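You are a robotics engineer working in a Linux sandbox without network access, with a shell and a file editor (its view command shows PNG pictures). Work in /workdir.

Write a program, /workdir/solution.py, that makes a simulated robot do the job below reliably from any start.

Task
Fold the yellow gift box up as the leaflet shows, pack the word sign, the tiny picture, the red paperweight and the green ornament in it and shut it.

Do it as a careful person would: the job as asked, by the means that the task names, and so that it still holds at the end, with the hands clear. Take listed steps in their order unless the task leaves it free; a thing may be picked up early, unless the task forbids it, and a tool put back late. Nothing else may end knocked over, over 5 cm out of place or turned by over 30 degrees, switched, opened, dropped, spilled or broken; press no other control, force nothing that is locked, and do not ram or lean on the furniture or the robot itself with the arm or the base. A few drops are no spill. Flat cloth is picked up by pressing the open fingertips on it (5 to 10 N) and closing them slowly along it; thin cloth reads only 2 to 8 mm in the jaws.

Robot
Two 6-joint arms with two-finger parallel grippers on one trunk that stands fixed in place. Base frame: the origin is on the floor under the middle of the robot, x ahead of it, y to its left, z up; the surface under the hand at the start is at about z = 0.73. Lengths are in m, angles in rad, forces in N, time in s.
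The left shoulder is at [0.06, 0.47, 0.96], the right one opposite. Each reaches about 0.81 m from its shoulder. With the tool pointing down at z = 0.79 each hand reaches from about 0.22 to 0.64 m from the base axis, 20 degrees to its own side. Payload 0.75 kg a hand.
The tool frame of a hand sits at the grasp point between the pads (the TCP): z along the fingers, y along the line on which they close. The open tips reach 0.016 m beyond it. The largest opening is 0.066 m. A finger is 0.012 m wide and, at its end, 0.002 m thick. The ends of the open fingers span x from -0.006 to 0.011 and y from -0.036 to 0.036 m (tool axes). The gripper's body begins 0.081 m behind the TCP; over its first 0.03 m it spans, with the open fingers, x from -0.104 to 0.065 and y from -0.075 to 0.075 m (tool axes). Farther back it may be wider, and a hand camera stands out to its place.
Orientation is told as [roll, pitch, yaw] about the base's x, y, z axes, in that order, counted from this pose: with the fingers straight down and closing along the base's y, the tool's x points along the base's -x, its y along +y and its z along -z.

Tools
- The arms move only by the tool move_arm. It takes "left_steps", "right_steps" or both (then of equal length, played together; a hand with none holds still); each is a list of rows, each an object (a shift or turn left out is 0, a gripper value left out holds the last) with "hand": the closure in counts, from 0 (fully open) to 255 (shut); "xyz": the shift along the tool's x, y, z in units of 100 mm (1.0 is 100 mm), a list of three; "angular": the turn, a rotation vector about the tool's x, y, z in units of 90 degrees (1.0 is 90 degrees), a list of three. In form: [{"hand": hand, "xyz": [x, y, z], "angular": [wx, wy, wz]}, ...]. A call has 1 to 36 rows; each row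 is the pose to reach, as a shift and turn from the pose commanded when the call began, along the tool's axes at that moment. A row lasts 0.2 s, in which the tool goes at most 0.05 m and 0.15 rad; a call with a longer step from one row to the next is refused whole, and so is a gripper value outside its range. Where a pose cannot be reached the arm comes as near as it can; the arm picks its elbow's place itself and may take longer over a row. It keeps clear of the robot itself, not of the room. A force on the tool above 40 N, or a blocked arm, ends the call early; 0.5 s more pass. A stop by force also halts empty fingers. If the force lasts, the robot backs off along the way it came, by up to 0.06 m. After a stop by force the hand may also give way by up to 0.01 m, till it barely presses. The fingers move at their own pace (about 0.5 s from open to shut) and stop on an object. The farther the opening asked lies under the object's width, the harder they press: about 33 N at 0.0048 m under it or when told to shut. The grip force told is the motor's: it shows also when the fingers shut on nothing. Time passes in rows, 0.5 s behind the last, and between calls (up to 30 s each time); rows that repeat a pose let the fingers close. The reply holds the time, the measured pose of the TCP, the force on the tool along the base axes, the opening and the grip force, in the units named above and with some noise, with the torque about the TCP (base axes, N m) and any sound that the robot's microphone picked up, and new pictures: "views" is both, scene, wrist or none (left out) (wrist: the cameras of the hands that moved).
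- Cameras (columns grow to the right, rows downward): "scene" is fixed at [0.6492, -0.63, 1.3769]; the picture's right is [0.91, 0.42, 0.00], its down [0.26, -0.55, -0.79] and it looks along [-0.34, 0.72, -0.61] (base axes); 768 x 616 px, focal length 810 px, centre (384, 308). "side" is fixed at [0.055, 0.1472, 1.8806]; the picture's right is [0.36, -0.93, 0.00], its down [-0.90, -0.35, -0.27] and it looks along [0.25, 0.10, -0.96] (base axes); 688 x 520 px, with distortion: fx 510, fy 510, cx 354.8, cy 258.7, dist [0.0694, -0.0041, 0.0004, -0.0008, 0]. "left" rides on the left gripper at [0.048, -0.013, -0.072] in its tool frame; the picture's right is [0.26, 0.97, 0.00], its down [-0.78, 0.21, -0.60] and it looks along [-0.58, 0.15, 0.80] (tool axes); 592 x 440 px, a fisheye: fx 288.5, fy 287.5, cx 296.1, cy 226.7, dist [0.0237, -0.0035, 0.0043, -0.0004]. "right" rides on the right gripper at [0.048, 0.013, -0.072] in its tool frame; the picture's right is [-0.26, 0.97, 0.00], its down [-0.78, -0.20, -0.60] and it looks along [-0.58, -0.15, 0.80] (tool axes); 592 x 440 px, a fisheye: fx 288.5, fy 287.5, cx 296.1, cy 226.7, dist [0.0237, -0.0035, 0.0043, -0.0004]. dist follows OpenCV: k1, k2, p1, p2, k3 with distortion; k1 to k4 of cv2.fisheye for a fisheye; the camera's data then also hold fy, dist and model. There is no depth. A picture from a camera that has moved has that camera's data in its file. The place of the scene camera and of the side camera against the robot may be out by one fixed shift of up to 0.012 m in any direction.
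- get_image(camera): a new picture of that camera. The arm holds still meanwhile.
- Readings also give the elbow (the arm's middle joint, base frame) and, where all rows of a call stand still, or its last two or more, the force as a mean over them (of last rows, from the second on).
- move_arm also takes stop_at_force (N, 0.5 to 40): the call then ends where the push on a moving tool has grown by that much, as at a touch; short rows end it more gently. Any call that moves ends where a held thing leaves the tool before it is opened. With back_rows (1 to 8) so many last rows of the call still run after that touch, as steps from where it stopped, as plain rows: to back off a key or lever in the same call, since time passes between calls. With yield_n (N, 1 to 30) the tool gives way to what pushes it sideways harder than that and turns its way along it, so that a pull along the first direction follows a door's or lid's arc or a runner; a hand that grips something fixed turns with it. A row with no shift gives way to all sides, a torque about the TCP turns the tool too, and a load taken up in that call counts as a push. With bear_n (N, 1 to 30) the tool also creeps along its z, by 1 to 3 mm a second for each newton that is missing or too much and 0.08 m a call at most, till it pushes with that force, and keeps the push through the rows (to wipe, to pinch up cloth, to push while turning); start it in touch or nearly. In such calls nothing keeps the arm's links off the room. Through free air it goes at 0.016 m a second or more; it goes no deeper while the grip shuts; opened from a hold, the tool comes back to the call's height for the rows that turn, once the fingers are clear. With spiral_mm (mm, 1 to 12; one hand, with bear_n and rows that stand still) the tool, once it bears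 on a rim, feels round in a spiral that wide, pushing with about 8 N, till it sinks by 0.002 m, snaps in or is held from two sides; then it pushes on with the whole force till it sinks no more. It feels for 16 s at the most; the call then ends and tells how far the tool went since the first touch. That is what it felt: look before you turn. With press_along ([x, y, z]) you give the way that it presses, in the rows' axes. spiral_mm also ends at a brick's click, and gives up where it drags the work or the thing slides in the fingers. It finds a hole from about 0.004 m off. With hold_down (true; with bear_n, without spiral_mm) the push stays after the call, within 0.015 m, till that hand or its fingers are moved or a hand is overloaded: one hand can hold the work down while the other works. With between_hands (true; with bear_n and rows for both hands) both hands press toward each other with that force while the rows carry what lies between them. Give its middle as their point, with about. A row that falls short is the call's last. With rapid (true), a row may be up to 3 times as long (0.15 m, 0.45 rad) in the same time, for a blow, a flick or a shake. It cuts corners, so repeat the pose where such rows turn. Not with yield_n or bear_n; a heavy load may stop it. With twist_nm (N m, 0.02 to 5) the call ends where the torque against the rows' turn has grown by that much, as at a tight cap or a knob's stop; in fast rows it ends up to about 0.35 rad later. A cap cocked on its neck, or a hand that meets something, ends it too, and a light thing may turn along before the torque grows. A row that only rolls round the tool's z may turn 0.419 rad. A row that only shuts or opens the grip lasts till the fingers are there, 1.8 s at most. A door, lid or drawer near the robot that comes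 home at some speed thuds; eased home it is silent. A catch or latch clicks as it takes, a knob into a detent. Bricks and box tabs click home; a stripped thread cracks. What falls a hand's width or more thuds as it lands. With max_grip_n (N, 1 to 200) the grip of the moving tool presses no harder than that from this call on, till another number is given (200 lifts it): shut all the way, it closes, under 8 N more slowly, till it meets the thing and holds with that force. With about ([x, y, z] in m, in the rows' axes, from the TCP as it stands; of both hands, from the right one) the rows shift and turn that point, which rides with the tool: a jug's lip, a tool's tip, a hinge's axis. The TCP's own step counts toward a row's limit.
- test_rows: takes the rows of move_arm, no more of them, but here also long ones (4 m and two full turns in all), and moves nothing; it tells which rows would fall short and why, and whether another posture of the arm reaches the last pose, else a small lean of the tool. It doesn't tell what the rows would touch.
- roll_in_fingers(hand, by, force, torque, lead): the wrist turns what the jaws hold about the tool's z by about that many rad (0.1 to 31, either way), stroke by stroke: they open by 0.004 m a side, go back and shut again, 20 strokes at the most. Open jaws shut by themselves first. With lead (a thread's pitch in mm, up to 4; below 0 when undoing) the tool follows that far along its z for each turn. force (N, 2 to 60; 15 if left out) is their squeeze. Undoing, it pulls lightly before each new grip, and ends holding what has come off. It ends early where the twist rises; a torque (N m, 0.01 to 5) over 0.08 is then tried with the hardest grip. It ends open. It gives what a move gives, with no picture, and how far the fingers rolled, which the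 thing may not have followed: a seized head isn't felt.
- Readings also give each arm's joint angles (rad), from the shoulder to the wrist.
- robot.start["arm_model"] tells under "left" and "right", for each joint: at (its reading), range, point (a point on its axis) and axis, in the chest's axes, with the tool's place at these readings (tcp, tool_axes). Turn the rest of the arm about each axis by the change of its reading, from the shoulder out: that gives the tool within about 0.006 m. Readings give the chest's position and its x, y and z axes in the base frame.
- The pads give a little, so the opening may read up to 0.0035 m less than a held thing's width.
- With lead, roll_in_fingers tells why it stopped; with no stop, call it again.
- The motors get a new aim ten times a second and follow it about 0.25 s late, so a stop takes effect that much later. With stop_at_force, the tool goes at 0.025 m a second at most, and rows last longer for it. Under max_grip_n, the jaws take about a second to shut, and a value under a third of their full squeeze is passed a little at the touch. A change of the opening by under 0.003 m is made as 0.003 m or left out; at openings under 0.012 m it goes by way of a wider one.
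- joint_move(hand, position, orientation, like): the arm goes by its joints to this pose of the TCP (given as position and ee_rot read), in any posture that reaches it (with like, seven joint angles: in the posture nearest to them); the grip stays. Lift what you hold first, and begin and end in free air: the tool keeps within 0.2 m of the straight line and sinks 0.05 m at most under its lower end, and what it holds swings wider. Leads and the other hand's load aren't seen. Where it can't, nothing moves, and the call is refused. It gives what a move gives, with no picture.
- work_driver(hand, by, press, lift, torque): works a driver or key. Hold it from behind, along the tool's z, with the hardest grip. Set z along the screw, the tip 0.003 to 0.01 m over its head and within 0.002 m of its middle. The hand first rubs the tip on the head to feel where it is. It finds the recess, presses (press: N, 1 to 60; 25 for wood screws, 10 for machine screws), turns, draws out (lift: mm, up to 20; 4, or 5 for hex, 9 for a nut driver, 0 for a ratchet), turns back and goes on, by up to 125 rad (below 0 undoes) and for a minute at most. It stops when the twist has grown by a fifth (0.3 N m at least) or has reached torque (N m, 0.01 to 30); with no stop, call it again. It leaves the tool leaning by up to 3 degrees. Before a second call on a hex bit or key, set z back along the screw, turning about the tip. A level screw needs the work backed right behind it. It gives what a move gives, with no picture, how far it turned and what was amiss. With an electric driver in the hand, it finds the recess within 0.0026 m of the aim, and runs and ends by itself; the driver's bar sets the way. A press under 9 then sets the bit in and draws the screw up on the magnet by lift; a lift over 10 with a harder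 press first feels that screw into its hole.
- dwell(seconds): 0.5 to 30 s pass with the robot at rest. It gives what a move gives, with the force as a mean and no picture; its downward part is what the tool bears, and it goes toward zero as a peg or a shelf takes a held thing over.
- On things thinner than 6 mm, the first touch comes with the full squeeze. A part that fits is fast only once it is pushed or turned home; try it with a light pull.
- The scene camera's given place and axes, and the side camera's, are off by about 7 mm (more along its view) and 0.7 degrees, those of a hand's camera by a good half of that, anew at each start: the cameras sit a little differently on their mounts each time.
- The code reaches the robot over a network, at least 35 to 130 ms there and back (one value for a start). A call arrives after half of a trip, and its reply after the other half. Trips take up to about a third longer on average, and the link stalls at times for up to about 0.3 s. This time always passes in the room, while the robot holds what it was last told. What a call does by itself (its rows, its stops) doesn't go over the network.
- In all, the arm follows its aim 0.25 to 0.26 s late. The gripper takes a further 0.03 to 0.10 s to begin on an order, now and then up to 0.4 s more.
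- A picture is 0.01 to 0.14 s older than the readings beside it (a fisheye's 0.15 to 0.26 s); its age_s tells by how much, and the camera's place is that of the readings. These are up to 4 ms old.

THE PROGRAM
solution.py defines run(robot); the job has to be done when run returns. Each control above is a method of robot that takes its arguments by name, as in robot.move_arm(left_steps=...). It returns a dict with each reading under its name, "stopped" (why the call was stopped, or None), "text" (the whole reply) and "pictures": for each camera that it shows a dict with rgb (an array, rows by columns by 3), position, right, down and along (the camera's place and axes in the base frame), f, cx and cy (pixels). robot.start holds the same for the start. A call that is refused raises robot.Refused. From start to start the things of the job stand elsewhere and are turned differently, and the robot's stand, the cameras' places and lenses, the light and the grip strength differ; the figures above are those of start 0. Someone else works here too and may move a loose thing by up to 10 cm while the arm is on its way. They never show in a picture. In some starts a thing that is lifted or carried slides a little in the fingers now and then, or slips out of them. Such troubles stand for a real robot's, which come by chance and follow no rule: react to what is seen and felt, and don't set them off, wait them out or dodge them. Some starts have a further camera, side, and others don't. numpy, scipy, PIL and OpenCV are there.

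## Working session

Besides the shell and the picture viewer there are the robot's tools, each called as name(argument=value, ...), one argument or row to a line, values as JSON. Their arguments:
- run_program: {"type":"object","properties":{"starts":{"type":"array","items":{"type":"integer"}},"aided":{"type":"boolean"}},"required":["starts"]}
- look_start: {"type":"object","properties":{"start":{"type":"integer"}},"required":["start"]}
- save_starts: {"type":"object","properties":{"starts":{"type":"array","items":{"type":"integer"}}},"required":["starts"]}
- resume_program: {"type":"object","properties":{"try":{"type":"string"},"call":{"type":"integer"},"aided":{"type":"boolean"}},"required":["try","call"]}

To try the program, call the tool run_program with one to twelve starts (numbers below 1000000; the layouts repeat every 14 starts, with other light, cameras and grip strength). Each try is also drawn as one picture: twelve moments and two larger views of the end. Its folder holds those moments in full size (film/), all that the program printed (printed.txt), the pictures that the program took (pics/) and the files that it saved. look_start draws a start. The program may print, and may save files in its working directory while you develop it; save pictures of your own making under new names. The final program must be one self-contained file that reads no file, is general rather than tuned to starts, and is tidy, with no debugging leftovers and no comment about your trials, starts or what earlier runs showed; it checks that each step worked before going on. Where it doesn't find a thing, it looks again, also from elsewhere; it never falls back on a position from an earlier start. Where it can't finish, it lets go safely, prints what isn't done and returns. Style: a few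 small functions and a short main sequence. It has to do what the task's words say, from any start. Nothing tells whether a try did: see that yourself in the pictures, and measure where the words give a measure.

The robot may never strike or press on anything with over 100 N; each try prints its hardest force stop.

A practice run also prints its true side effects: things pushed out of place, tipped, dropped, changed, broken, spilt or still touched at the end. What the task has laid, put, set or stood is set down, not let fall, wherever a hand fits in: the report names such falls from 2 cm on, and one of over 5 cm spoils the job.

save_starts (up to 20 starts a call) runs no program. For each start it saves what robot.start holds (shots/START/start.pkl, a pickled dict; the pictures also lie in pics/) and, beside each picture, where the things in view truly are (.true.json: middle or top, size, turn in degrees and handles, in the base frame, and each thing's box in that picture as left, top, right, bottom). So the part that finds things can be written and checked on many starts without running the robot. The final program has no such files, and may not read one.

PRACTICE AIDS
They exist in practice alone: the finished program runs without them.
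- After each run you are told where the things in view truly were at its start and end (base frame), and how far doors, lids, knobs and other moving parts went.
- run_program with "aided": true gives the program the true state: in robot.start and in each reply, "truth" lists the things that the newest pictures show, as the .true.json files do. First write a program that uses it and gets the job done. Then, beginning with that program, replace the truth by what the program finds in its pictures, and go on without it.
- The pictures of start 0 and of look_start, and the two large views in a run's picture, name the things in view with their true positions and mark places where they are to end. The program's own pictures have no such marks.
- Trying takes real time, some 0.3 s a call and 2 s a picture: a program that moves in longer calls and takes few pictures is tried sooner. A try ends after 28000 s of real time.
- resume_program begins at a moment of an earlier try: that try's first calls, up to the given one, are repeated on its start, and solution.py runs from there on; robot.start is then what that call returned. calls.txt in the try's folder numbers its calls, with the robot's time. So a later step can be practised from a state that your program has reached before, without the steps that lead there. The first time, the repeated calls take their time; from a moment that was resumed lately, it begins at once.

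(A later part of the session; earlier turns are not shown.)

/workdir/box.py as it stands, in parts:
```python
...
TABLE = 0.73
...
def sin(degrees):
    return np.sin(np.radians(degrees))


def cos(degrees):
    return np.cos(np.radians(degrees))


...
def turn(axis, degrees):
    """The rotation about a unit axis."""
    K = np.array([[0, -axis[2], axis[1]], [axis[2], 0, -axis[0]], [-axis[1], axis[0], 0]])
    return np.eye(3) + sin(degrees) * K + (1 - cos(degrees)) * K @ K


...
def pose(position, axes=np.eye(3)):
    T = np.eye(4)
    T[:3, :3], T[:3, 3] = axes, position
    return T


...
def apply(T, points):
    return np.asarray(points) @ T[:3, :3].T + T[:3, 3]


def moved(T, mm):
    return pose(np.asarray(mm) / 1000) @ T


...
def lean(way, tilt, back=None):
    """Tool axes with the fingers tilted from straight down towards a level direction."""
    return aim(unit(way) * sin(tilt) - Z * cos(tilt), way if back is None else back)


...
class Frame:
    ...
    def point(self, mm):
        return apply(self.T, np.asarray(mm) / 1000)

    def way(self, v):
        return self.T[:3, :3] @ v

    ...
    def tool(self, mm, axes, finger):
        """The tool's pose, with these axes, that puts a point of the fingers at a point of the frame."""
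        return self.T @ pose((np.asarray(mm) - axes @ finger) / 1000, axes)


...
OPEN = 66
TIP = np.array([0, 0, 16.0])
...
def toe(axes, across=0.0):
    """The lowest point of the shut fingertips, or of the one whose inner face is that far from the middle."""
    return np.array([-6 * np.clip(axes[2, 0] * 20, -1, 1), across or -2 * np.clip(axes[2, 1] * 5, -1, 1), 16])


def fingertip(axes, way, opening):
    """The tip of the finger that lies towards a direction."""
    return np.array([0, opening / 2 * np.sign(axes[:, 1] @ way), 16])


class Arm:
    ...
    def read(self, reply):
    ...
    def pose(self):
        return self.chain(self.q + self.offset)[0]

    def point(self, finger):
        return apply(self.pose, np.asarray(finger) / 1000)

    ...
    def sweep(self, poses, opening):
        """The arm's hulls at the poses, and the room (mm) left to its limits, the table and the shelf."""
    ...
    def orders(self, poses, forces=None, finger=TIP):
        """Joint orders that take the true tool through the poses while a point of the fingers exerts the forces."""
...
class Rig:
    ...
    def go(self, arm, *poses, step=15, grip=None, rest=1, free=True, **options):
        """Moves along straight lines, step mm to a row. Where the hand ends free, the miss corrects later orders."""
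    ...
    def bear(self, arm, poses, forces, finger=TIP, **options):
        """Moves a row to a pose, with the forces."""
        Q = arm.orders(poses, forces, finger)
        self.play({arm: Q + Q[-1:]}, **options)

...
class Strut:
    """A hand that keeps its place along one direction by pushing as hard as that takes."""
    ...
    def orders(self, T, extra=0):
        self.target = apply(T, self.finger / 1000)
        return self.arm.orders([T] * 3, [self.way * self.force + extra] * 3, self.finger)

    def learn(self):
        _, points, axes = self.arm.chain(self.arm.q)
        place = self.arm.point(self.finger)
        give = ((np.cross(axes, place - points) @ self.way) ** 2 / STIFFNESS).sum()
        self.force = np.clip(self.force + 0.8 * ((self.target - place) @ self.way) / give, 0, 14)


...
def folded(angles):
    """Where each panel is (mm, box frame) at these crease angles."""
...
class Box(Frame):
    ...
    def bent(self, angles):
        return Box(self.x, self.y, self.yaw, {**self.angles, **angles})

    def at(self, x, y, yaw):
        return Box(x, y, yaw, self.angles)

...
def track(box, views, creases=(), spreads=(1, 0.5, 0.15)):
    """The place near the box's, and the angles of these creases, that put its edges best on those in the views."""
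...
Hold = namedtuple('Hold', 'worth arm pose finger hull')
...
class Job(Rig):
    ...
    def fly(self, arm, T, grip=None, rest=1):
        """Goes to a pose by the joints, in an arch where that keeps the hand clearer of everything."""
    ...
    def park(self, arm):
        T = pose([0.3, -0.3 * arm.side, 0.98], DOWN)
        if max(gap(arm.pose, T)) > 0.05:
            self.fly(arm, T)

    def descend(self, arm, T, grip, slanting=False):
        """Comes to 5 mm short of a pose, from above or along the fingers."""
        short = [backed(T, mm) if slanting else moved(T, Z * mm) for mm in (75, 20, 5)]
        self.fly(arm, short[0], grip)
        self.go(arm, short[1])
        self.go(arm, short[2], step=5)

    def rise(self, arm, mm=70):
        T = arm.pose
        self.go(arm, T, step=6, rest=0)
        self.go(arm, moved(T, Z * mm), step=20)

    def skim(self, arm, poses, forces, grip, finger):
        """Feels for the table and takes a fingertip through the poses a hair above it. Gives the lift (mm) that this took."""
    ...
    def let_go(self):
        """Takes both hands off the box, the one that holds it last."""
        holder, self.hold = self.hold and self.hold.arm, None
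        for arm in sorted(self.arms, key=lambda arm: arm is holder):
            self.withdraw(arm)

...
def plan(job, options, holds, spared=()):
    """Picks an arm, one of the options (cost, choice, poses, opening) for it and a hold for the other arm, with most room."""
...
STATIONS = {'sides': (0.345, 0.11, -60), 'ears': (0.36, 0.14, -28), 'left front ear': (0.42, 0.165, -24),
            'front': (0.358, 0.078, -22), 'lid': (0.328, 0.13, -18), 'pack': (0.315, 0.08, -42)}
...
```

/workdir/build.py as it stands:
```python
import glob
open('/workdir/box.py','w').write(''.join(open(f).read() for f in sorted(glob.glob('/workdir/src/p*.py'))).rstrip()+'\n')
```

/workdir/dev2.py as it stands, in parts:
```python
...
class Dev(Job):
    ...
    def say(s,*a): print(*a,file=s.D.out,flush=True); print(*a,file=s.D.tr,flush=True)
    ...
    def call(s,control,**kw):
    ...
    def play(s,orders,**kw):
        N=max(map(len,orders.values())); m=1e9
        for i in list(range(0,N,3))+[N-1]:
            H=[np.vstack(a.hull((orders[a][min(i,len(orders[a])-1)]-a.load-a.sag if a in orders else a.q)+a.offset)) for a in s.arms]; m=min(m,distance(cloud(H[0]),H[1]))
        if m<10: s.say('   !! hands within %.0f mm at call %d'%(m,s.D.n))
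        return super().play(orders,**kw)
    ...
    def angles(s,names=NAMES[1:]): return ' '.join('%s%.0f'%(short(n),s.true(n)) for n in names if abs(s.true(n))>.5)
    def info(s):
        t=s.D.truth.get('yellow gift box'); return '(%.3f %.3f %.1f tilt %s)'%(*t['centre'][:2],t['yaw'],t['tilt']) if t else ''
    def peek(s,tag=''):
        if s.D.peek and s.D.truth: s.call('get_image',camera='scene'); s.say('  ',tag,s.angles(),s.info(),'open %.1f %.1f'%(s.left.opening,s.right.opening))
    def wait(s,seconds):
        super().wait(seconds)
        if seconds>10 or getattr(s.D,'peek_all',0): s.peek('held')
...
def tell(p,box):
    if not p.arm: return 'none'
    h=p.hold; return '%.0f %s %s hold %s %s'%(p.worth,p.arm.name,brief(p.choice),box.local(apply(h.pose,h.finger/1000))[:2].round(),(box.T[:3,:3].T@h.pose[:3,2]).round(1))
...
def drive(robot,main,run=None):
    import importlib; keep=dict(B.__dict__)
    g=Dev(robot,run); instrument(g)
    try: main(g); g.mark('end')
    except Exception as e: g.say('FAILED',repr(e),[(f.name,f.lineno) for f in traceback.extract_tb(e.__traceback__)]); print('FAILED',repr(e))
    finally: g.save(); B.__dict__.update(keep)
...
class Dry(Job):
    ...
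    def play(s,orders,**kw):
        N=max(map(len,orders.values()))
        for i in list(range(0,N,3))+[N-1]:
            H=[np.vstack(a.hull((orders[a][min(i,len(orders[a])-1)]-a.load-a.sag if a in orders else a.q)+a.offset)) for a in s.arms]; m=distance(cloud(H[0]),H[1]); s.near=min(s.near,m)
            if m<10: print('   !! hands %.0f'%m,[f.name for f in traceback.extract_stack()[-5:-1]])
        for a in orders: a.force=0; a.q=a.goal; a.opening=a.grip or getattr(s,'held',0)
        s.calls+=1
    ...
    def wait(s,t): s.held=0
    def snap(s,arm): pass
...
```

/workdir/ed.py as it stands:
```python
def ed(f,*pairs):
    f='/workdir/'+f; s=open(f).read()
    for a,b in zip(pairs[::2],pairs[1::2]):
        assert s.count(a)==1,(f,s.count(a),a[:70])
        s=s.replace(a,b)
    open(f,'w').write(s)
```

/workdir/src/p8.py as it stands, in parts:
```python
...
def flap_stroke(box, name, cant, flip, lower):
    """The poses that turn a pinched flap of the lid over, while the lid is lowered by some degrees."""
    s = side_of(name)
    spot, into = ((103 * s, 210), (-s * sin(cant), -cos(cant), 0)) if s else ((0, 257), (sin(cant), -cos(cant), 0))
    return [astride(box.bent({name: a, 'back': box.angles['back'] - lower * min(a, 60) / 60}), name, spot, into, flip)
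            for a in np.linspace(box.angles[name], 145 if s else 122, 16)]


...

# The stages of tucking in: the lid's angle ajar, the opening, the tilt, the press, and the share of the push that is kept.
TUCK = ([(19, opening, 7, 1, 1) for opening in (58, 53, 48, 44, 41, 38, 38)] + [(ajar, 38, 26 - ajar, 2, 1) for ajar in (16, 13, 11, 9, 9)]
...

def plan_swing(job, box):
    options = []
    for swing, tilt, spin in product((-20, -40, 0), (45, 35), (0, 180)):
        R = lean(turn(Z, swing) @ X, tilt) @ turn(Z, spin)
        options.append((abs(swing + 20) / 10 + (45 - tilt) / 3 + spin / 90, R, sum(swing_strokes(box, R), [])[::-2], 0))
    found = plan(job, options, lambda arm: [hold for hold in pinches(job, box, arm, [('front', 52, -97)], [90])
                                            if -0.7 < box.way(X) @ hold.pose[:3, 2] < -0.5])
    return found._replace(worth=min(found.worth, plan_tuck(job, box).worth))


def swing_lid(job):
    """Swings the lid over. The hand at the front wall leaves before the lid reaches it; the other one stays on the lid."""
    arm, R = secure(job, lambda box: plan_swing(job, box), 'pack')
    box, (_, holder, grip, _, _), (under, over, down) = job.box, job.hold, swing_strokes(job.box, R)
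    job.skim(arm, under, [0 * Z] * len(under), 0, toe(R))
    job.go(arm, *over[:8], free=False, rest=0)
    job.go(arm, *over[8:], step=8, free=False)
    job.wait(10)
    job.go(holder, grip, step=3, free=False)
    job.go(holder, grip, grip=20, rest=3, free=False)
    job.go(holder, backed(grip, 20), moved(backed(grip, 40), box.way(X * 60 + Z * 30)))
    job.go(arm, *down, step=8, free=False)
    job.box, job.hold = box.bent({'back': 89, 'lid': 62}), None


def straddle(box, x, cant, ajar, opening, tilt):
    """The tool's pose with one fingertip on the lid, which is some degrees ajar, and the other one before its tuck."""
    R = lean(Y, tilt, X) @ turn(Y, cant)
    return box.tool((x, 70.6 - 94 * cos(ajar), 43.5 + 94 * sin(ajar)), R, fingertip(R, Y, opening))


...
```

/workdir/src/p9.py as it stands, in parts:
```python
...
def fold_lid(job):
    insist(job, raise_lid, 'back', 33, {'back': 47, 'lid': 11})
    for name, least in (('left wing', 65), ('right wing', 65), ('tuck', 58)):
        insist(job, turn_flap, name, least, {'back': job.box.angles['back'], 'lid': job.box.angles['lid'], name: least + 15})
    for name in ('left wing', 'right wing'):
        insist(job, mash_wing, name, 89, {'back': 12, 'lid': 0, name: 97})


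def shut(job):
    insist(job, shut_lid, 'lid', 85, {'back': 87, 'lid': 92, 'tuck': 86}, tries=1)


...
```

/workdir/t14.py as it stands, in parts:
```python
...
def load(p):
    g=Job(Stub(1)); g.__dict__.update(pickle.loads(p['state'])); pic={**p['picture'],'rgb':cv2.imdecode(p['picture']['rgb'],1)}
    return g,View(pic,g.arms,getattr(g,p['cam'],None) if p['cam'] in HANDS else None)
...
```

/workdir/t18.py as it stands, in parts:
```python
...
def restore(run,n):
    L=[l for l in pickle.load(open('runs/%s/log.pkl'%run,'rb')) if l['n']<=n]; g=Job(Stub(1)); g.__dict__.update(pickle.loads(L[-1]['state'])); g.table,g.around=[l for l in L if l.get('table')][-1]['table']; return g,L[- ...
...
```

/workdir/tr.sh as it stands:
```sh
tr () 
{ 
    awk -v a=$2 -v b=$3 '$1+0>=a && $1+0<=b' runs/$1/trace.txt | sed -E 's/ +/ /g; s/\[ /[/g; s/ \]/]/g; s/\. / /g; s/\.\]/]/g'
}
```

```bash
cd /workdir; cat runs/086_start5/log.txt | cut -c1-150 | sed 's/ LW98 RW103//'; . ./tr.sh; tr 086_start5 868 975 | grep -E "^[0-9]+ [lr] " | cut -c1-130
```

```text
restored 63 2509.7 2509.7 swing_lid 
== shut_lid lid: call 843, 2510 s, real 0 (moves 0 pics 0)
== swing_lid : call 843, 2510 s, real 0 (moves 0 pics 0)
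  settle 24 left [ 0.4 -0.4 -0.8]x-1 hold [ 52. -67.] [-0.6  0.  -0.8]
  seen 0.313 0.079 -42.6 (0.315 0.081 -42.0 tilt 0) BW 8/8 LID 5/5 RBE 98/86 views 2 cert 0.81 call 853
870 BW8 LID5 TK72 RBE86 (0.315 0.081 -42.0 tilt 0)
872 BW8 LID5 TK72 RBE86 (0.315 0.081 -42.0 tilt 0)
874 BW8 LID5 TK72 RBE86 (0.316 0.081 -42.0 tilt 0)
876 BW8 LID5 TK72 RBE86 (0.317 0.081 -43.0 tilt 0)
878 BW8 LID17 TK72 RBE89 (0.325 0.080 -47.0 tilt 1)
880 BW8 LID33 TK72 RBE89 (0.323 0.079 -45.0 tilt 0)
883 BW8 LID33 TK72 RBE89 (0.320 0.079 -44.0 tilt 0)
885 BW8 LID33 TK72 RBE89 (0.320 0.079 -44.0 tilt 0)
887 BW91 LID33 TK72 RBE89 (0.320 0.079 -44.0 tilt 0)
889 BW91 LID58 TK72 RBE89 (0.321 0.079 -43.0 tilt 0)
== tuck_in : call 889, 2595 s, real 103 (moves 84 pics 9)
891 BW91 LID59 TK72 RBE89 (0.321 0.079 -43.0 tilt 0)
894 BW91 LID59 TK72 RBE89 (0.321 0.079 -43.0 tilt 0)
896 BW91 LID68 TK72 RBE89 (0.321 0.080 -43.0 tilt 0)
898 BW91 LID68 TK72 RBE89 (0.321 0.080 -43.0 tilt 0)
900 BW91 LID69 TK72 RBE96 (0.321 0.080 -43.0 tilt 0)
902 BW91 LID70 TK72 RBE96 (0.321 0.080 -43.0 tilt 0)
904 BW91 LID72 TK72 RBE96 (0.321 0.080 -43.0 tilt 0)
906 BW91 LID72 TK72 RBE96 (0.321 0.080 -43.0 tilt 0)
908 BW91 LID72 TK72 RBE96 (0.320 0.078 -43.0 tilt 0)
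910 BW91 LID69 TK72 RBE96 (0.319 0.076 -44.0 tilt 0)
912 BW90 LID68 TK78 RBE96 (0.318 0.075 -45.0 tilt 0)
914 BW89 LID69 TK87 RBE96 (0.318 0.075 -45.0 tilt 0)
916 BW88 LID71 TK97 RBE96 (0.318 0.075 -45.0 tilt 0)
918 BW88 LID70 TK103 RBE96 (0.318 0.075 -45.0 tilt 0)
920 BW89 LID69 TK113 RBE96 (0.318 0.075 -45.0 tilt 0)
922 BW89 LID69 TK113 RBE96 (0.317 0.075 -45.0 tilt 0)
924 BW90 LID73 TK116 RBE96 (0.317 0.075 -45.0 tilt 0)
926 BW90 LID76 TK116 RBE96 (0.317 0.075 -45.0 tilt 0)
928 BW89 LID78 TK116 RBE96 (0.317 0.075 -45.0 tilt 0)
930 BW89 LID80 TK116 RBE96 (0.317 0.075 -45.0 tilt 0)
932 BW89 LID80 TK116 RBE96 (0.317 0.075 -45.0 tilt 0)
934 BW91 LID79 TK111 RBE96 (0.316 0.074 -44.0 tilt 0)
936 BW91 LID80 TK99 RBE96 (0.315 0.073 -44.0 tilt 0)
938 BW90 LID80 TK95 RBE96 (0.314 0.071 -45.0 tilt 0)
940 BW88 LID82 TK93 RBE96 (0.312 0.069 -45.0 tilt 0)
942 BW87 LID87 TK91 RBE95 (0.312 0.069 -45.0 tilt 0)
   held FW90 WT79 IW100 BW87 LID87 TK91 LS89 LFE90 LBE95 LW98 RS90 RFE90 RBE95 RW103 (0.312 0.070 -45.0 tilt 0) open 0.0 62.0
946 BW87 LID87 TK91 RBE95 (0.312 0.070 -45.0 tilt 0)
948 BW87 LID87 TK91 RBE95 (0.312 0.070 -45.0 tilt 0)
950 BW87 LID87 TK91 RBE95 (0.312 0.070 -45.0 tilt 0)
952 BW87 LID87 TK91 RBE95 (0.312 0.070 -45.0 tilt 0)
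954 BW87 LID87 TK90 RBE94 (0.312 0.070 -45.0 tilt 0)
956 BW75 LID63 TK72 RBE91 (0.312 0.069 -45.0 tilt 0)
958 BW74 LID63 TK72 RBE91 (0.312 0.069 -45.0 tilt 0)
960 BW74 LID52 TK72 RBE91 (0.312 0.069 -45.0 tilt 0)
962 BW52 LID52 TK72 RBE91 (0.312 0.069 -45.0 tilt 0)
   held FW89 WT79 IW100 BW52 LID52 TK72 LS89 LFE90 LBE90 LW98 RS90 RFE90 RBE91 RW103 (0.312 0.069 -45.0 tilt 0) open 0.0 66.0
966 BW52 LID53 TK72 RBE91 (0.312 0.069 -45.0 tilt 0)
969 BW52 LID52 TK72 RBE91 (0.312 0.069 -45.0 tilt 0)
971 BW52 LID52 TK72 RBE91 (0.312 0.069 -45.0 tilt 0)
974 BW52 LID52 TK72 RBE91 (0.312 0.069 -45.0 tilt 0)
  seen 0.309 0.067 -46.2 (0.312 0.069 -45.0 tilt 0) BW 55/52 LID 50/52 TK 72/72 LBE 101/90 RBE 98/91 views 6 cert 0.78 call 974
FAILED Trouble('the crease of the lid is not folded') [('drive', 96), ('main', 9), ('shut', 1726), ('insist', 1697)]
868 l r2 [-106.8 208.3 6.9] F [6 4 -8] o 0.0 g 25.5 miss [-0.6 -0.6 0.6]
869 l r2 [-98 208.4 7.5] F [-6 -4 4] o 0.0 g 25.2 miss [-0.8 -0.5 1.3]
871 l r2 [-90.9 208.2 7] F [-5 -2 5] o 0.0 g 25.4 miss [-1.6 -0.7 0.8]
873 l r2 [-84.6 210.2 6.3] F [-5 -2 4] o 0.0 g 25.4 miss [-2.4 1.2 -0.1]
875 l r2 [-80.3 212.3 6.6] F [-8 -2 5] o 0.0 g 25.4 miss [-3.1 3.3 -0.2]
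877 l r18 [-66.8 78.2 146.1] F [6 2 -4] o 0.0 g 25.0 miss [-2.3 1.3 -3.1]
879 l r16 [-32.7 15.7 131.6] F [-1 1 4] o 0.0 g 25.1 miss [-1.4 2.9 -1.5]
882 r r3 [53.9 -62.9 26.3] [53.7 -71.4 26.3] F [0 13 -6] o 8.5 g 32.7 miss [3 0.2 -1.6]
884 r r6 [52 -58.5 26.5] [51.7 -78 26.5] F [1 6 -5] o 19.5 g 0.0 miss [1.2 -1 -1.5]
886 r r11 [133.2 -58 89.8] [133 -77.5 89.9] F [-1 2 -7] o 19.5 g 0.1 miss [-0.6 -0 -0.9]
888 l r16 [-31.3 14.3 80.2] F [2 0 6] o 0.0 g 25.3 miss [-0.2 1.4 0.8]
890 r r11 [35.2 -19.4 145.4] [35.3 -84.8 137.8] F [-1 3 4] o 65.8 g 0.1 miss [0.3 -0.9 -3.5]
893 r r6 [34.4 -19.2 104.9] [34.6 -84.6 97.4] F [-1 2 2] o 65.8 g 0.1 miss [-0.4 -0.8 1.1]
895 r r8 [35 -17.9 76] [34.6 -82.9 68.1] F [-0 2 4] o 65.5 g 0.0 miss [-0.1 0.7 1.9]
897 l r1 [-39.5 12.9 76.3] F [2 -0 3] o 0.0 g 25.2 miss [-1.1 -0 -1.2]
899 l r7 [-40.7 12.2 145] F [0 -0 -7] o 0.0 g 25.5 miss [-2.1 -0.7 -2.5]
901 l r30 [28.9 86.2 106.2] F [-12 -2 2] o 0.0 g 25.3 miss [-1.1 -0.9 -0.3]
903 l r7 [31 86.1 53.5] F [1 -0 4] o 0.0 g 25.3 miss [0.9 -0.9 2]
905 l r5 [29.9 86.9 35.9] F [-9 -2 4] o 0.0 g 25.6 miss [-0.2 -0.2 -0.5]
907 l r5 [31.1 78.4 30.2] F [13 4 -6] o 0.0 g 25.7 miss [1 6.2 -1.2]
909 l r3 [30.8 74.9 30.6] F [13 3 -6] o 0.0 g 25.3 miss [0.7 2.8 -0.9]
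909 r r3 [34.7 -20.6 74] [34.5 -77.7 67.1] F [4 -12 3] o 57.5 g 0.1 miss [-0.4 -2.1 -0]
911 l r3 [30.3 73.8 30.6] F [13 3 -6] o 0.0 g 25.3 miss [0.3 1.7 -0.9]
911 r r3 [34.6 -19.4 74.6] [34.5 -71.7 68] F [3 -14 2] o 52.7 g 0.4 miss [-0.4 -1 0.4]
913 l r3 [30.1 74.4 30.4] F [13 4 -6] o 0.0 g 25.2 miss [0 2.3 -1.1]
913 r r3 [34.8 -19.1 75.4] [34.8 -66.7 69.4] F [2 -11 4] o 48.0 g 0.9 miss [-0.3 -0.8 1.2]
915 l r3 [30.2 75 30.8] F [7 4 -6] o 0.0 g 25.7 miss [0.1 2.9 -0.7]
915 r r3 [35 -17.5 74.9] [35.1 -61.4 69.3] F [3 -15 3] o 44.2 g 1.0 miss [-0 0.6 0.7]
917 l r3 [30.1 74.6 31] F [12 5 -6] o 0.0 g 25.2 miss [-0 2.5 -0.5]
917 r r3 [35.1 -18.1 74.9] [35.1 -59.6 69.5] F [4 -15 3] o 41.8 g 1.2 miss [0 -0.3 0.6]
919 l r3 [30 74.2 31.7] F [6 5 -5] o 0.0 g 24.9 miss [-0.1 2.2 0.3]
919 r r3 [35.1 -18.9 75.2] [35.1 -56.8 70.4] F [2 -16 4] o 38.2 g 1.7 miss [0.1 -0.8 1]
921 l r3 [30.3 74.3 31.9] F [11 6 -6] o 0.0 g 25.1 miss [0.2 2.3 0.4]
921 r r3 [35.1 -18.6 75.3] [35.1 -56.5 70.5] F [4 -16 4] o 38.2 g 1.6 miss [0.1 -0.5 1.1]
923 l r3 [30.4 74 31.8] F [12 7 -5] o 0.0 g 24.5 miss [0.3 2 0.4]
923 r r3 [35 -20.7 69] [35 -58.3 62.3] F [-5 12 -3] o 38.2 g 1.8 miss [-0 -1.1 -0.5]
925 l r3 [30.3 73.8 32.3] F [4 5 -4] o 0.0 g 25.2 miss [0.1 1.8 0.8]
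925 r r3 [35.3 -21.9 64.2] [35.4 -59.4 55.6] F [-3 9 -2] o 38.5 g 2.2 miss [0.2 -1.1 -0.4]
927 l r3 [30.5 74.1 32.6] F [8 7 -5] o 0.0 g 24.8 miss [0.3 2 1.1]
927 r r3 [35.1 -22.3 60.7] [35.2 -59.5 50.7] F [-3 8 -2] o 38.5 g 2.3 miss [0.1 -0.9 -0.8]
929 l r3 [30.5 73.8 33.2] F [10 8 -5] o 0.0 g 25.3 miss [0.3 1.8 1.7]
929 r r3 [35.3 -22.9 57.7] [35.4 -59.7 46.4] F [-3 8 -3] o 38.5 g 2.2 miss [0.3 -0.9 -0.6]
931 l r3 [30.6 73.7 33.4] F [10 8 -6] o 0.0 g 25.3 miss [0.4 1.7 1.9]
931 r r3 [35.4 -22.9 57.9] [35.4 -59.7 46.6] F [-2 4 -3] o 38.5 g 3.2 miss [0.3 -0.9 -0.4]
933 l r3 [30.6 71.5 33.4] F [3 4 -4] o 0.0 g 25.0 miss [0.5 -0.4 1.9]
933 r r3 [35.7 -22.9 56.9] [35.6 -63.4 45.8] F [2 -13 4] o 42.0 g 2.0 miss [0.6 -0.7 -1.4]
935 l r3 [29.8 70.5 33.1] F [8 2 -4] o 0.0 g 25.4 miss [-0.2 -1.5 1.6]
935 r r3 [35.5 -22 55.8] [35.2 -68.7 44.7] F [2 -11 4] o 48.0 g 2.8 miss [0.4 -0.2 -2.5]
937 l r3 [29.8 70.5 33.3] F [5 -0 -6] o 0.0 g 25.1 miss [-0.2 -1.5 1.8]
937 r r3 [35.8 -23.2 55.5] [35.5 -76.1 44.4] F [1 -4 2] o 54.0 g 0.4 miss [0.6 -1 -2.6]
939 l r3 [29.9 70.4 33.5] F [5 0 -4] o 0.0 g 25.5 miss [-0.2 -1.6 2]
939 r r3 [35.5 -23.9 55] [35.5 -85.1 44.2] F [2 -10 4] o 62.2 g 0.9 miss [0.5 -1.7 -3.2]
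941 r r8 [36 -23.3 50.4] [35.2 -84.5 39.5] F [1 0 28] o 62.2 g 1.2 miss [0.7 -0.1 6.8]
945 l r6 [29.4 86.1 31] F [-11 -3 3] o 0.0 g 25.4 miss [-0.6 -1 -0.5]
947 l r1 [29.6 86.1 31] F [-5 -1 2] o 0.0 g 25.4 miss [0.1 0 0]
949 l r7 [29 85.7 101.5] F [4 0 -5] o 0.0 g 25.4 miss [-0.4 -0.4 0.5]
951 l r19 [-164.9 150.9 236.4] F [9 2 -0] o 0.0 g 25.2 miss [1.4 -0 2.4]
953 r r1 [36.1 -23 50.8] [34.8 -84.2 39.6] F [-0 6 9] o 62.2 g 0.8 miss [0.1 0 0.3]
955 r r7 [36.1 -22.9 120.7] [35 -83.9 109.4] F [-1 2 -5] o 62.0 g 0.4 miss [0.1 0.2 0.1]
957 r r5 [36.4 -20 123.5] [35.3 -84.8 111.3] F [-1 7 -4] o 66.0 g 0.2 miss [0.2 1 2.4]
959 r r8 [47.3 -33.8 188.7] [46.3 -98.6 176.3] F [-1 4 -5] o 66.0 g 0.1 miss [-1.5 -0.2 -0.1]
961 r r16 [221.7 -262.5 235.8] [266.7 -310.8 236.1] F [1 8 -0] o 66.0 g 0.1 miss [-0.7 -0.4 2]
965 l r18 [-36.2 120.9 154.3] [-39.4 55 154.4] F [-7 1 -1] o 66.0 g 0.0 miss [0.1 -1 -2.2]
968 l r17 [-188.2 174.4 235.3] [-143.2 126.2 235.1] F [9 2 1] o 66.0 g 0.0 miss [0.6 -0.6 1.2]
970 r r28 [34.9 -16.6 143.2] [88.5 21.9 143] F [2 -12 1] o 66.0 g 0.0 miss [1.7 -1 -1.7]
973 r r26 [222.5 -260.4 235.4] [267.9 -308.3 235.2] F [1 9 1] o 66.0 g 0.1 miss [0.3 1.7 1.3]
```

```bash
cd /workdir; export OMP_NUM_THREADS=1; cat > t19.py <<'E'
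from dev2 import *
import glob
rows=[]
for f in sorted(glob.glob('runs/079_start*/pics.pkl')):
    for p in pickle.load(open(f,'rb')):
        if p['cam']!='scene': continue
        s=pickle.loads(p['state']); h=s['hold']
        if h is None or np.allclose(h.finger,TIP): continue
        a=h.arm; R=a.pose[:3,:3]; z=(a.point(TIP)[2]-TABLE)*1000-3
        rows.append((R[2,0],R[2,1],z,a.side,int(f.split('start')[1].split('/')[0])))
rows=np.array(sorted(rows))
for r in rows: print('%.2f %.2f z %.1f model %.1f side %d start %d'%(r[0],r[1],r[2],6*abs(r[0])+2*abs(r[1]),r[3],r[4]))
E
python3 t19.py | awk 'NR%1==0' | column -c 200
```

```text
(no output)
```

```bash
cd /workdir; export OMP_NUM_THREADS=1; python3 t19.py | paste - - -
```

```text
-0.65 0.01 z 4.8 model 3.9 side 1 start 5	-0.65 -0.01 z 3.9 model 3.9 side 1 start 8	-0.65 0.00 z 3.4 model 3.9 side 1 start 2
-0.65 0.00 z 3.4 model 3.9 side 1 start 2	-0.65 -0.00 z 3.7 model 3.9 side 1 start 8	-0.64 0.01 z 4.3 model 3.9 side 1 start 9
-0.64 0.01 z 4.6 model 3.9 side 1 start 5	-0.46 -0.45 z 2.9 model 3.7 side 1 start 9	-0.46 -0.46 z 4.5 model 3.7 side -1 start 2
-0.45 -0.46 z 2.6 model 3.6 side 1 start 8	-0.45 -0.45 z 2.5 model 3.6 side -1 start 0	-0.44 -0.46 z 3.0 model 3.6 side 1 start 9
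-0.43 -0.46 z 3.3 model 3.5 side 1 start 0	-0.43 0.01 z 3.2 model 2.6 side -1 start 8	-0.42 0.02 z 2.8 model 2.6 side -1 start 9
-0.42 0.02 z 2.7 model 2.6 side -1 start 9	-0.42 0.02 z 2.7 model 2.5 side -1 start 9	-0.30 0.30 z 1.8 model 2.4 side 1 start 5
-0.30 0.30 z 1.4 model 2.4 side -1 start 0	-0.30 0.31 z 1.5 model 2.4 side -1 start 0	-0.29 0.30 z 1.5 model 2.4 side -1 start 0
-0.29 0.31 z 3.1 model 2.4 side -1 start 5	-0.29 0.31 z 2.8 model 2.4 side -1 start 2	-0.29 0.30 z 1.8 model 2.4 side -1 start 8
-0.29 -0.30 z 0.2 model 2.3 side 1 start 2	-0.29 0.30 z 1.3 model 2.3 side -1 start 0	-0.29 0.30 z 1.9 model 2.3 side -1 start 8
-0.29 0.30 z 1.7 model 2.3 side -1 start 9	-0.29 0.30 z 1.4 model 2.3 side -1 start 9	-0.29 0.30 z 2.6 model 2.3 side -1 start 5
-0.18 0.00 z 1.4 model 1.1 side -1 start 2	-0.15 -0.11 z 1.2 model 1.1 side -1 start 2	-0.14 -0.11 z 1.1 model 1.1 side -1 start 2
-0.13 -0.12 z 1.6 model 1.0 side -1 start 5	-0.00 0.18 z -1.1 model 0.4 side -1 start 0	
```

```bash
cd /workdir
python3 - <<'E'
from ed import ed
s=open('src/p8.py').read()
a=s.index('# The stages of tucking in'); b=s.index('def plan_swing')
s=s[:a]+'''# The stages of tucking in: the lid's angle ajar, the rear fingertip's distance from its hinge, the opening, the tilt, the press,
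# and the share of the push that is kept.
TUCK = ([(19, 86, opening, 0, 1, 1) for opening in (60, 55, 51, 47, 44, 44)] + [(ajar, 86, 44, 19 - ajar, 2, 1) for ajar in (15.5, 12, 9, 9)]
        + [(9, 86, 48, 10, 4, 0.6), (9, 86, 54, 10, 4, 0.3), (9, 88, 62, 9, 3, 0), (9, 97, OPEN, 8, 1, 0), (8, 106, OPEN, 8, 1, 0)])


def swing_strokes(box, R):
    """The poses that get a fingertip behind the lid's left edge, swing the lid up and over, and bring it half down."""
    def on_lid(slope, x, off):
        back = min(slope - box.angles['lid'], 88)
        return apply(folded({'back': back, 'lid': slope - back})['lid'], (x, 215, -off))

    first = box.angles['back'] + box.angles['lid']
    over = [on_lid(a, np.interp(a, (20, 60, 88, 108), (-78, -68, -68, -35)), np.interp(a, (20, 88, 95), (14, 8, 0)))
            for a in np.linspace(first + 8, max(123, first + 8), 14)]
    under = [on_lid(first, x, 25) * (1, 1, first > 20) for x in np.linspace(-110, over[0][0] - 3, 5)]
    return [[box.tool(tip, R, toe(R)) for tip in part] for part in (under, over, np.linspace(over[-1], (-35, 15, 76), 8))]


'''+s[b:]
a=s.index('def straddle')
s=s[:a]+'''def straddle(box, x, cant, ajar, radius, opening, tilt):
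    """The tool's pose with one fingertip on the lid, which is some degrees ajar, and the other one before its tuck."""
    R = lean(Y, tilt, X) @ turn(Y, cant)
    return box.tool((x, 70.6 - radius * cos(ajar), 43.5 + radius * sin(ajar)), R, fingertip(R, Y, opening))


def plan_tuck(job, box):
    def props(arm):
        for tilt, swing, spin in product((35, 45), (0, 30, 50), (0, 180)):
            R = lean(turn(Z, swing) @ -Y, tilt) @ turn(Z, spin)
            T = box.tool((30, 80, 28), R, toe(R))
            hulls, room = arm.sweep([T, moved(T, box.way(Y * 15 + Z * 75))], 0)
            if room > 3 and arm is job.left:
                yield Hold(min(room, 25) - swing / 10 - (tilt - 35) / 5, arm, T, toe(R), hulls[0])

    return plan(job, [(abs(x - 35) / 15 + abs(cant - 15) / 5, (x, cant), [straddle(box, x, cant, *stage[:4]) for stage in TUCK[::2]], OPEN)
                      for x, cant in product((35, 20), (0, 10, 20))], props)


def tuck_in(job):
    """One finger lowers the lid and the other one bends the tuck back past the front wall, while the back wall is propped.

    The tuck is bent no farther than it must be, as it is its spring that keeps the lid shut.
    """
    _, arm, choice, (_, other, prop, tip, _) = plan_tuck(job, job.box)
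    job.fly(arm, moved(straddle(job.box, *choice, 19, 88, OPEN, 0), Z * 75), OPEN, rest=2)
    before, box = job.box, track(job.box, [job.snap(arm)], ['lid'])
    job.box, prop, top = box, box.T @ inv(before.T) @ prop, straddle(box, *choice, 19, 88, OPEN, 0)
    job.go(arm, moved(top, Z * 30))
    job.go(arm, top, step=5, free=False)
    job.rise(other)
    behind = moved(prop, box.way(Y * 15))
    job.descend(other, behind, 0)
    job.go(other, behind, prop, step=5, free=False)
    push, stay = Strut(arm, TIP, box.way(Y)), Strut(other, tip, box.way(-Y))
    for ajar, radius, arm.grip, tilt, press, share in TUCK:
        push.force, stay.force = push.force * share, stay.force * share
        job.play({arm: push.orders(straddle(box, *choice, ajar, radius, arm.grip, tilt), -Z * press), other: stay.orders(prop)})
        push.learn()
        stay.learn()
    poses = [straddle(box, *choice, ajar, 106, OPEN, 8) for ajar in (6, 4, 2, 1, 0, 0, 0)]
    job.bear(arm, poses, [-Z * f for f in (4, 5, 6, 8, 10, 12, 12)], fingertip(top[:3, :3], box.way(Y), OPEN))
    job.wait(25)
    job.go(other, behind, step=8, free=False)
    job.rise(other)
    job.park(other)
    job.rise(arm)


def shut_lid(job, name, tried):
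    swing_lid(job)
    tuck_in(job)
    job.let_go()
    job.wait(20)


'''
open('src/p8.py','w').write(s)
ed('src/p8.py','''    job.skim(arm, under, [0 * Z] * len(under), 0, toe(R))
    job.go(arm, *over[:8], free=False, rest=0)
    job.go(arm, *over[8:], step=8, free=False)
''','''    if box.angles['back'] + box.angles['lid'] > 20:
        job.descend(arm, under[0], 0)
        job.go(arm, under[-1], step=8)
    else:
        job.skim(arm, under, [0 * Z] * len(under), 0, toe(R))
    job.go(arm, *over, step=12, free=False)
''','145 if s else 122','145 if s else 104')
ed('src/p9.py',"('tuck', 58)","('tuck', 47)","{'back': 87, 'lid': 92, 'tuck': 86}, tries=1)","{'back': 87, 'lid': 92, 'tuck': 86}, tries=3)")
E
python3 build.py; cat > solution.py <<'E'
import sys; sys.path.insert(0,'/workdir')
from dev2 import *
def main(job):
    Dev.play,old=(lambda s,o,**k:(old(s,o,**k),len(o)>1 and (s.call('get_image',camera='scene'),s.say(s.D.n,s.angles(('back','lid','tuck')),s.info())))),Dev.play
    try: B.shut(job)
    finally: Dev.play=old
    job.peek('end')
def run(robot): drive(robot,main,'086_start5')
E
OMP_NUM_THREADS=1 python3 - <<'E'
from t18 import *
import inspect
g=restore('086_start5',974); print(g.box.angles); p=plan_tuck(g,g.box); print(p.worth,p.choice); print(tell(plan_swing(g,g.box),g.box))
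for b in (g.box.at(*STATIONS['pack']),g.box.at(*STATIONS['pack']).bent({'back':6,'lid':4})): print(plan_tuck(g,b)[:3:2],tell(plan_swing(g,b),b))
E
```

```text
Traceback (most recent call last):
  File "<stdin>", line 3, in <module>
AttributeError: 'tuple' object has no attribute 'box'
```

```bash
cd /workdir; cat t18.py; OMP_NUM_THREADS=1 python3 - <<'E'
from t18 import *
g=restore('086_start5',974)[0]; print(g.box.angles); p=plan_tuck(g,g.box); print(p.worth,p.choice); print(tell(plan_swing(g,g.box),g.box))
for b in (g.box.at(*STATIONS['pack']),g.box.at(*STATIONS['pack']).bent({'back':6,'lid':4})): print(plan_tuck(g,b)[:3:2],tell(plan_swing(g,b),b))
E
```

```text
from dev2 import *
def restore(run,n):
    L=[l for l in pickle.load(open('runs/%s/log.pkl'%run,'rb')) if l['n']<=n]; g=Job(Stub(1)); g.__dict__.update(pickle.loads(L[-1]['state'])); g.table,g.around=[l for l in L if l.get('table')][-1]['table']; return g,L[-1]
if __name__=='__main__':
    job,l=restore('079_start2',9999); print(l['tag'],job.box.x,job.box.y,job.box.yaw,{k:(round(p.x,3),round(p.y,3),round(p.yaw)) for k,p in job.gifts.items()})
    name='tiny picture'; gift,box=GIFTS[name],job.box; slot = Place(*box.point((*gift.slot, 0))[:2], box.yaw, CARD)
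    things = cloud(box.standing(), *job.table.tall, *[place.solid(GIFTS[other]) for other, place in job.gifts.items() if other != name])
    for what,place,op in (('take',job.gifts[name],66),('put',slot,59)):
      for spin in (0,90,180,270):
        o=''
        for pitch in (-40,-30,-20,-10,0,10,20,30,40):
            best=(-99,0,0)
            for roll in (0,8,-8,16,-16,23,-23,30,-30):
                T=gripping(place,spin,pitch,roll,op); h,room=job.right.sweep([T,moved(T,Z*60)],op)
                if room>0:
                    w=min(room,20,3*distance(things,h))-abs(roll)/3
                    if w>best[0]: best=(w,roll,room)
            o+=' %9s'%('%.0f/%d/%.0f'%best if best[0]>-99 else '-')
        print(what,'%3d'%spin,o)
{'base': 0, 'front': 89, 'top': 80, 'inner': 99, 'back': np.float64(54.631463369150715), 'lid': np.float64(49.87607289822437), 'tuck': np.float64(72.32629747864489), 'left side': 88, 'left front ear': 90, 'left back ear': np.float64(100.53667402471433), 'left wing': np.float64(98.67110949197368), 'right side': 88, 'right front ear': 90, 'right back ear': np.float64(98.08585785152864), 'right wing': np.float64(103.00169841098821)}
27.7 (35, 10)
27 left [ 0.5 -0.5 -0.7]x-1 hold [ 52. -67.] [-0.6  0.  -0.8]
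(27.7, (35, 10)) 27 left [ 0.5 -0.5 -0.7]x-1 hold [ 52. -67.] [-0.6  0.  -0.8]
(27.7, (35, 10)) 24 left [ 0.4 -0.4 -0.8]x-1 hold [ 52. -67.] [-0.6  0.  -0.8]
```

resume_program(
  try="runs/086_start5",
  call=974,
  aided=true,
)

```text
start 5: the program ran to its end; ended at 2975 s after 96 calls; force stops 0; side effects: none; picture: runs/087_start5/film.png
truly, at the start (base frame, m): yellow gift box middle [0.329, -0.023, 0.731], turned -89.0 degrees; word sign middle [0.449, -0.223, 0.75], turned -79.0 degrees; yellow gift box inside top [0.331, -0.023, 0.733], turned -89.0 degrees; tiny picture middle [0.452, -0.325, 0.748], turned -93.0 degrees; red paperweight middle [0.349, -0.226, 0.751], turned -71.0 degrees; green ornament middle [0.357, -0.321, 0.75], turned -105.0 degrees; yellow gift box back wall middle [0.419, -0.021, 0.731], turned to -0.0 degrees (shut 90.0, open 0.0); yellow gift box left side middle [0.326, 0.082, 0.731], turned to 0.0 degrees (shut 90.0, open 0.0); yellow gift box left back ear middle [0.416, 0.084, 0.731], turned to 0.0 degrees (shut 90.0, open 0.0); yellow gift box front wall middle [0.239, -0.026, 0.731], turned to -0.0 degrees (shut 90.0, open 0.0); yellow gift box left front ear middle [0.235, 0.079, 0.731], turned to 0.0 degrees (shut 90.0, open 0.0); yellow gift box right side middle [0.332, -0.128, 0.731], turned to 0.0 degrees (shut 90.0, open 0.0); yellow gift box wall top middle [0.216, -0.026, 0.731], turned to -0.0 degrees (shut 90.0, open 0.0); yellow gift box right back ear middle [0.421, -0.126, 0.731], turned to 0.0 degrees (shut 90.0, open 0.0); yellow gift box lid middle [0.504, -0.019, 0.731], turned to -0.0 degrees (shut 90.0, open 0.0); yellow gift box inner wall middle [0.193, -0.027,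 0.731], turned to -0.0 degrees (shut 90.0, open 0.0)
truly, at the end (base frame, m): yellow gift box middle [0.287, 0.048, 0.731], turned -44.0 degrees; word sign middle [0.252, 0.038, 0.744], turned -44.0 degrees; yellow gift box inside top [0.288, 0.049, 0.733], turned -44.0 degrees; tiny picture middle [0.291, 0.078, 0.742], turned 147.0 degrees; red paperweight middle [0.31, 0.001, 0.745], turned 49.0 degrees; green ornament middle [0.332, 0.043, 0.744], turned 8.0 degrees; gift board middle [0.402, -0.267, 0.734], turned -85.0 degrees; yellow gift box left back ear middle [0.288, 0.14, 0.75], turned to 90.2 degrees (shut 90.0, open 0.0); yellow gift box left lid wing middle [0.233, 0.105, 0.764], turned to 97.7 degrees (shut 90.0, open 0.0); yellow gift box back wall middle [0.337, 0.1, 0.751], turned to 86.2 degrees (shut 90.0, open 0.0); yellow gift box left side middle [0.226, 0.107, 0.751], turned to 91.9 degrees (shut 90.0, open 0.0); yellow gift box lid middle [0.293, 0.054, 0.778], turned to 87.5 degrees (shut 90.0, open 0.0); yellow gift box right back ear middle [0.379, 0.054, 0.75], turned to 89.5 degrees (shut 90.0, open 0.0); yellow gift box lid flap middle [0.247, 0.005, 0.77], turned to 89.2 degrees (shut 90.0, open 0.0); yellow gift box right lid wing middle [0.346, -0.003, 0.764], turned to 102.9 degrees (shut 90.0, open 0.0); yellow gift box wall top middle [0.241, -0.001, 0.771], turned to 79.2 degrees (shut 90.0, open 0.0)
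truly, parts that move: yellow gift box back wall turns from 90 (shut) to 0 (open) degrees: -0 at the start, -0 to 90.9 on the way, 86.2 at the end; yellow gift box left side turns from 90 (shut) to 0 (open) degrees: 0 at the start, 0 to 92 on the way, 91.9 at the end; yellow gift box left back ear turns from 90 (shut) to 0 (open) degrees: 0 at the start, 0 to 117.2 on the way, 90.2 at the end; yellow gift box front wall turns from 90 (shut) to 0 (open) degrees: -0 at the start, -0 to 90.8 on the way, 89.3 at the end; yellow gift box left front ear turns from 90 (shut) to 0 (open) degrees: 0 at the start, 0 to 0 on the way, 0 at the end; yellow gift box right side turns from 90 (shut) to 0 (open) degrees: 0 at the start, 0 to 92 on the way, 91.9 at the end; yellow gift box wall top turns from 90 (shut) to 0 (open) degrees: -0 at the start, -0 to 79.4 on the way, 79.2 at the end; yellow gift box right back ear turns from 90 (shut) to 0 (open) degrees: 0 at the start, 0 to 108.1 on the way, 89.5 at the end
```

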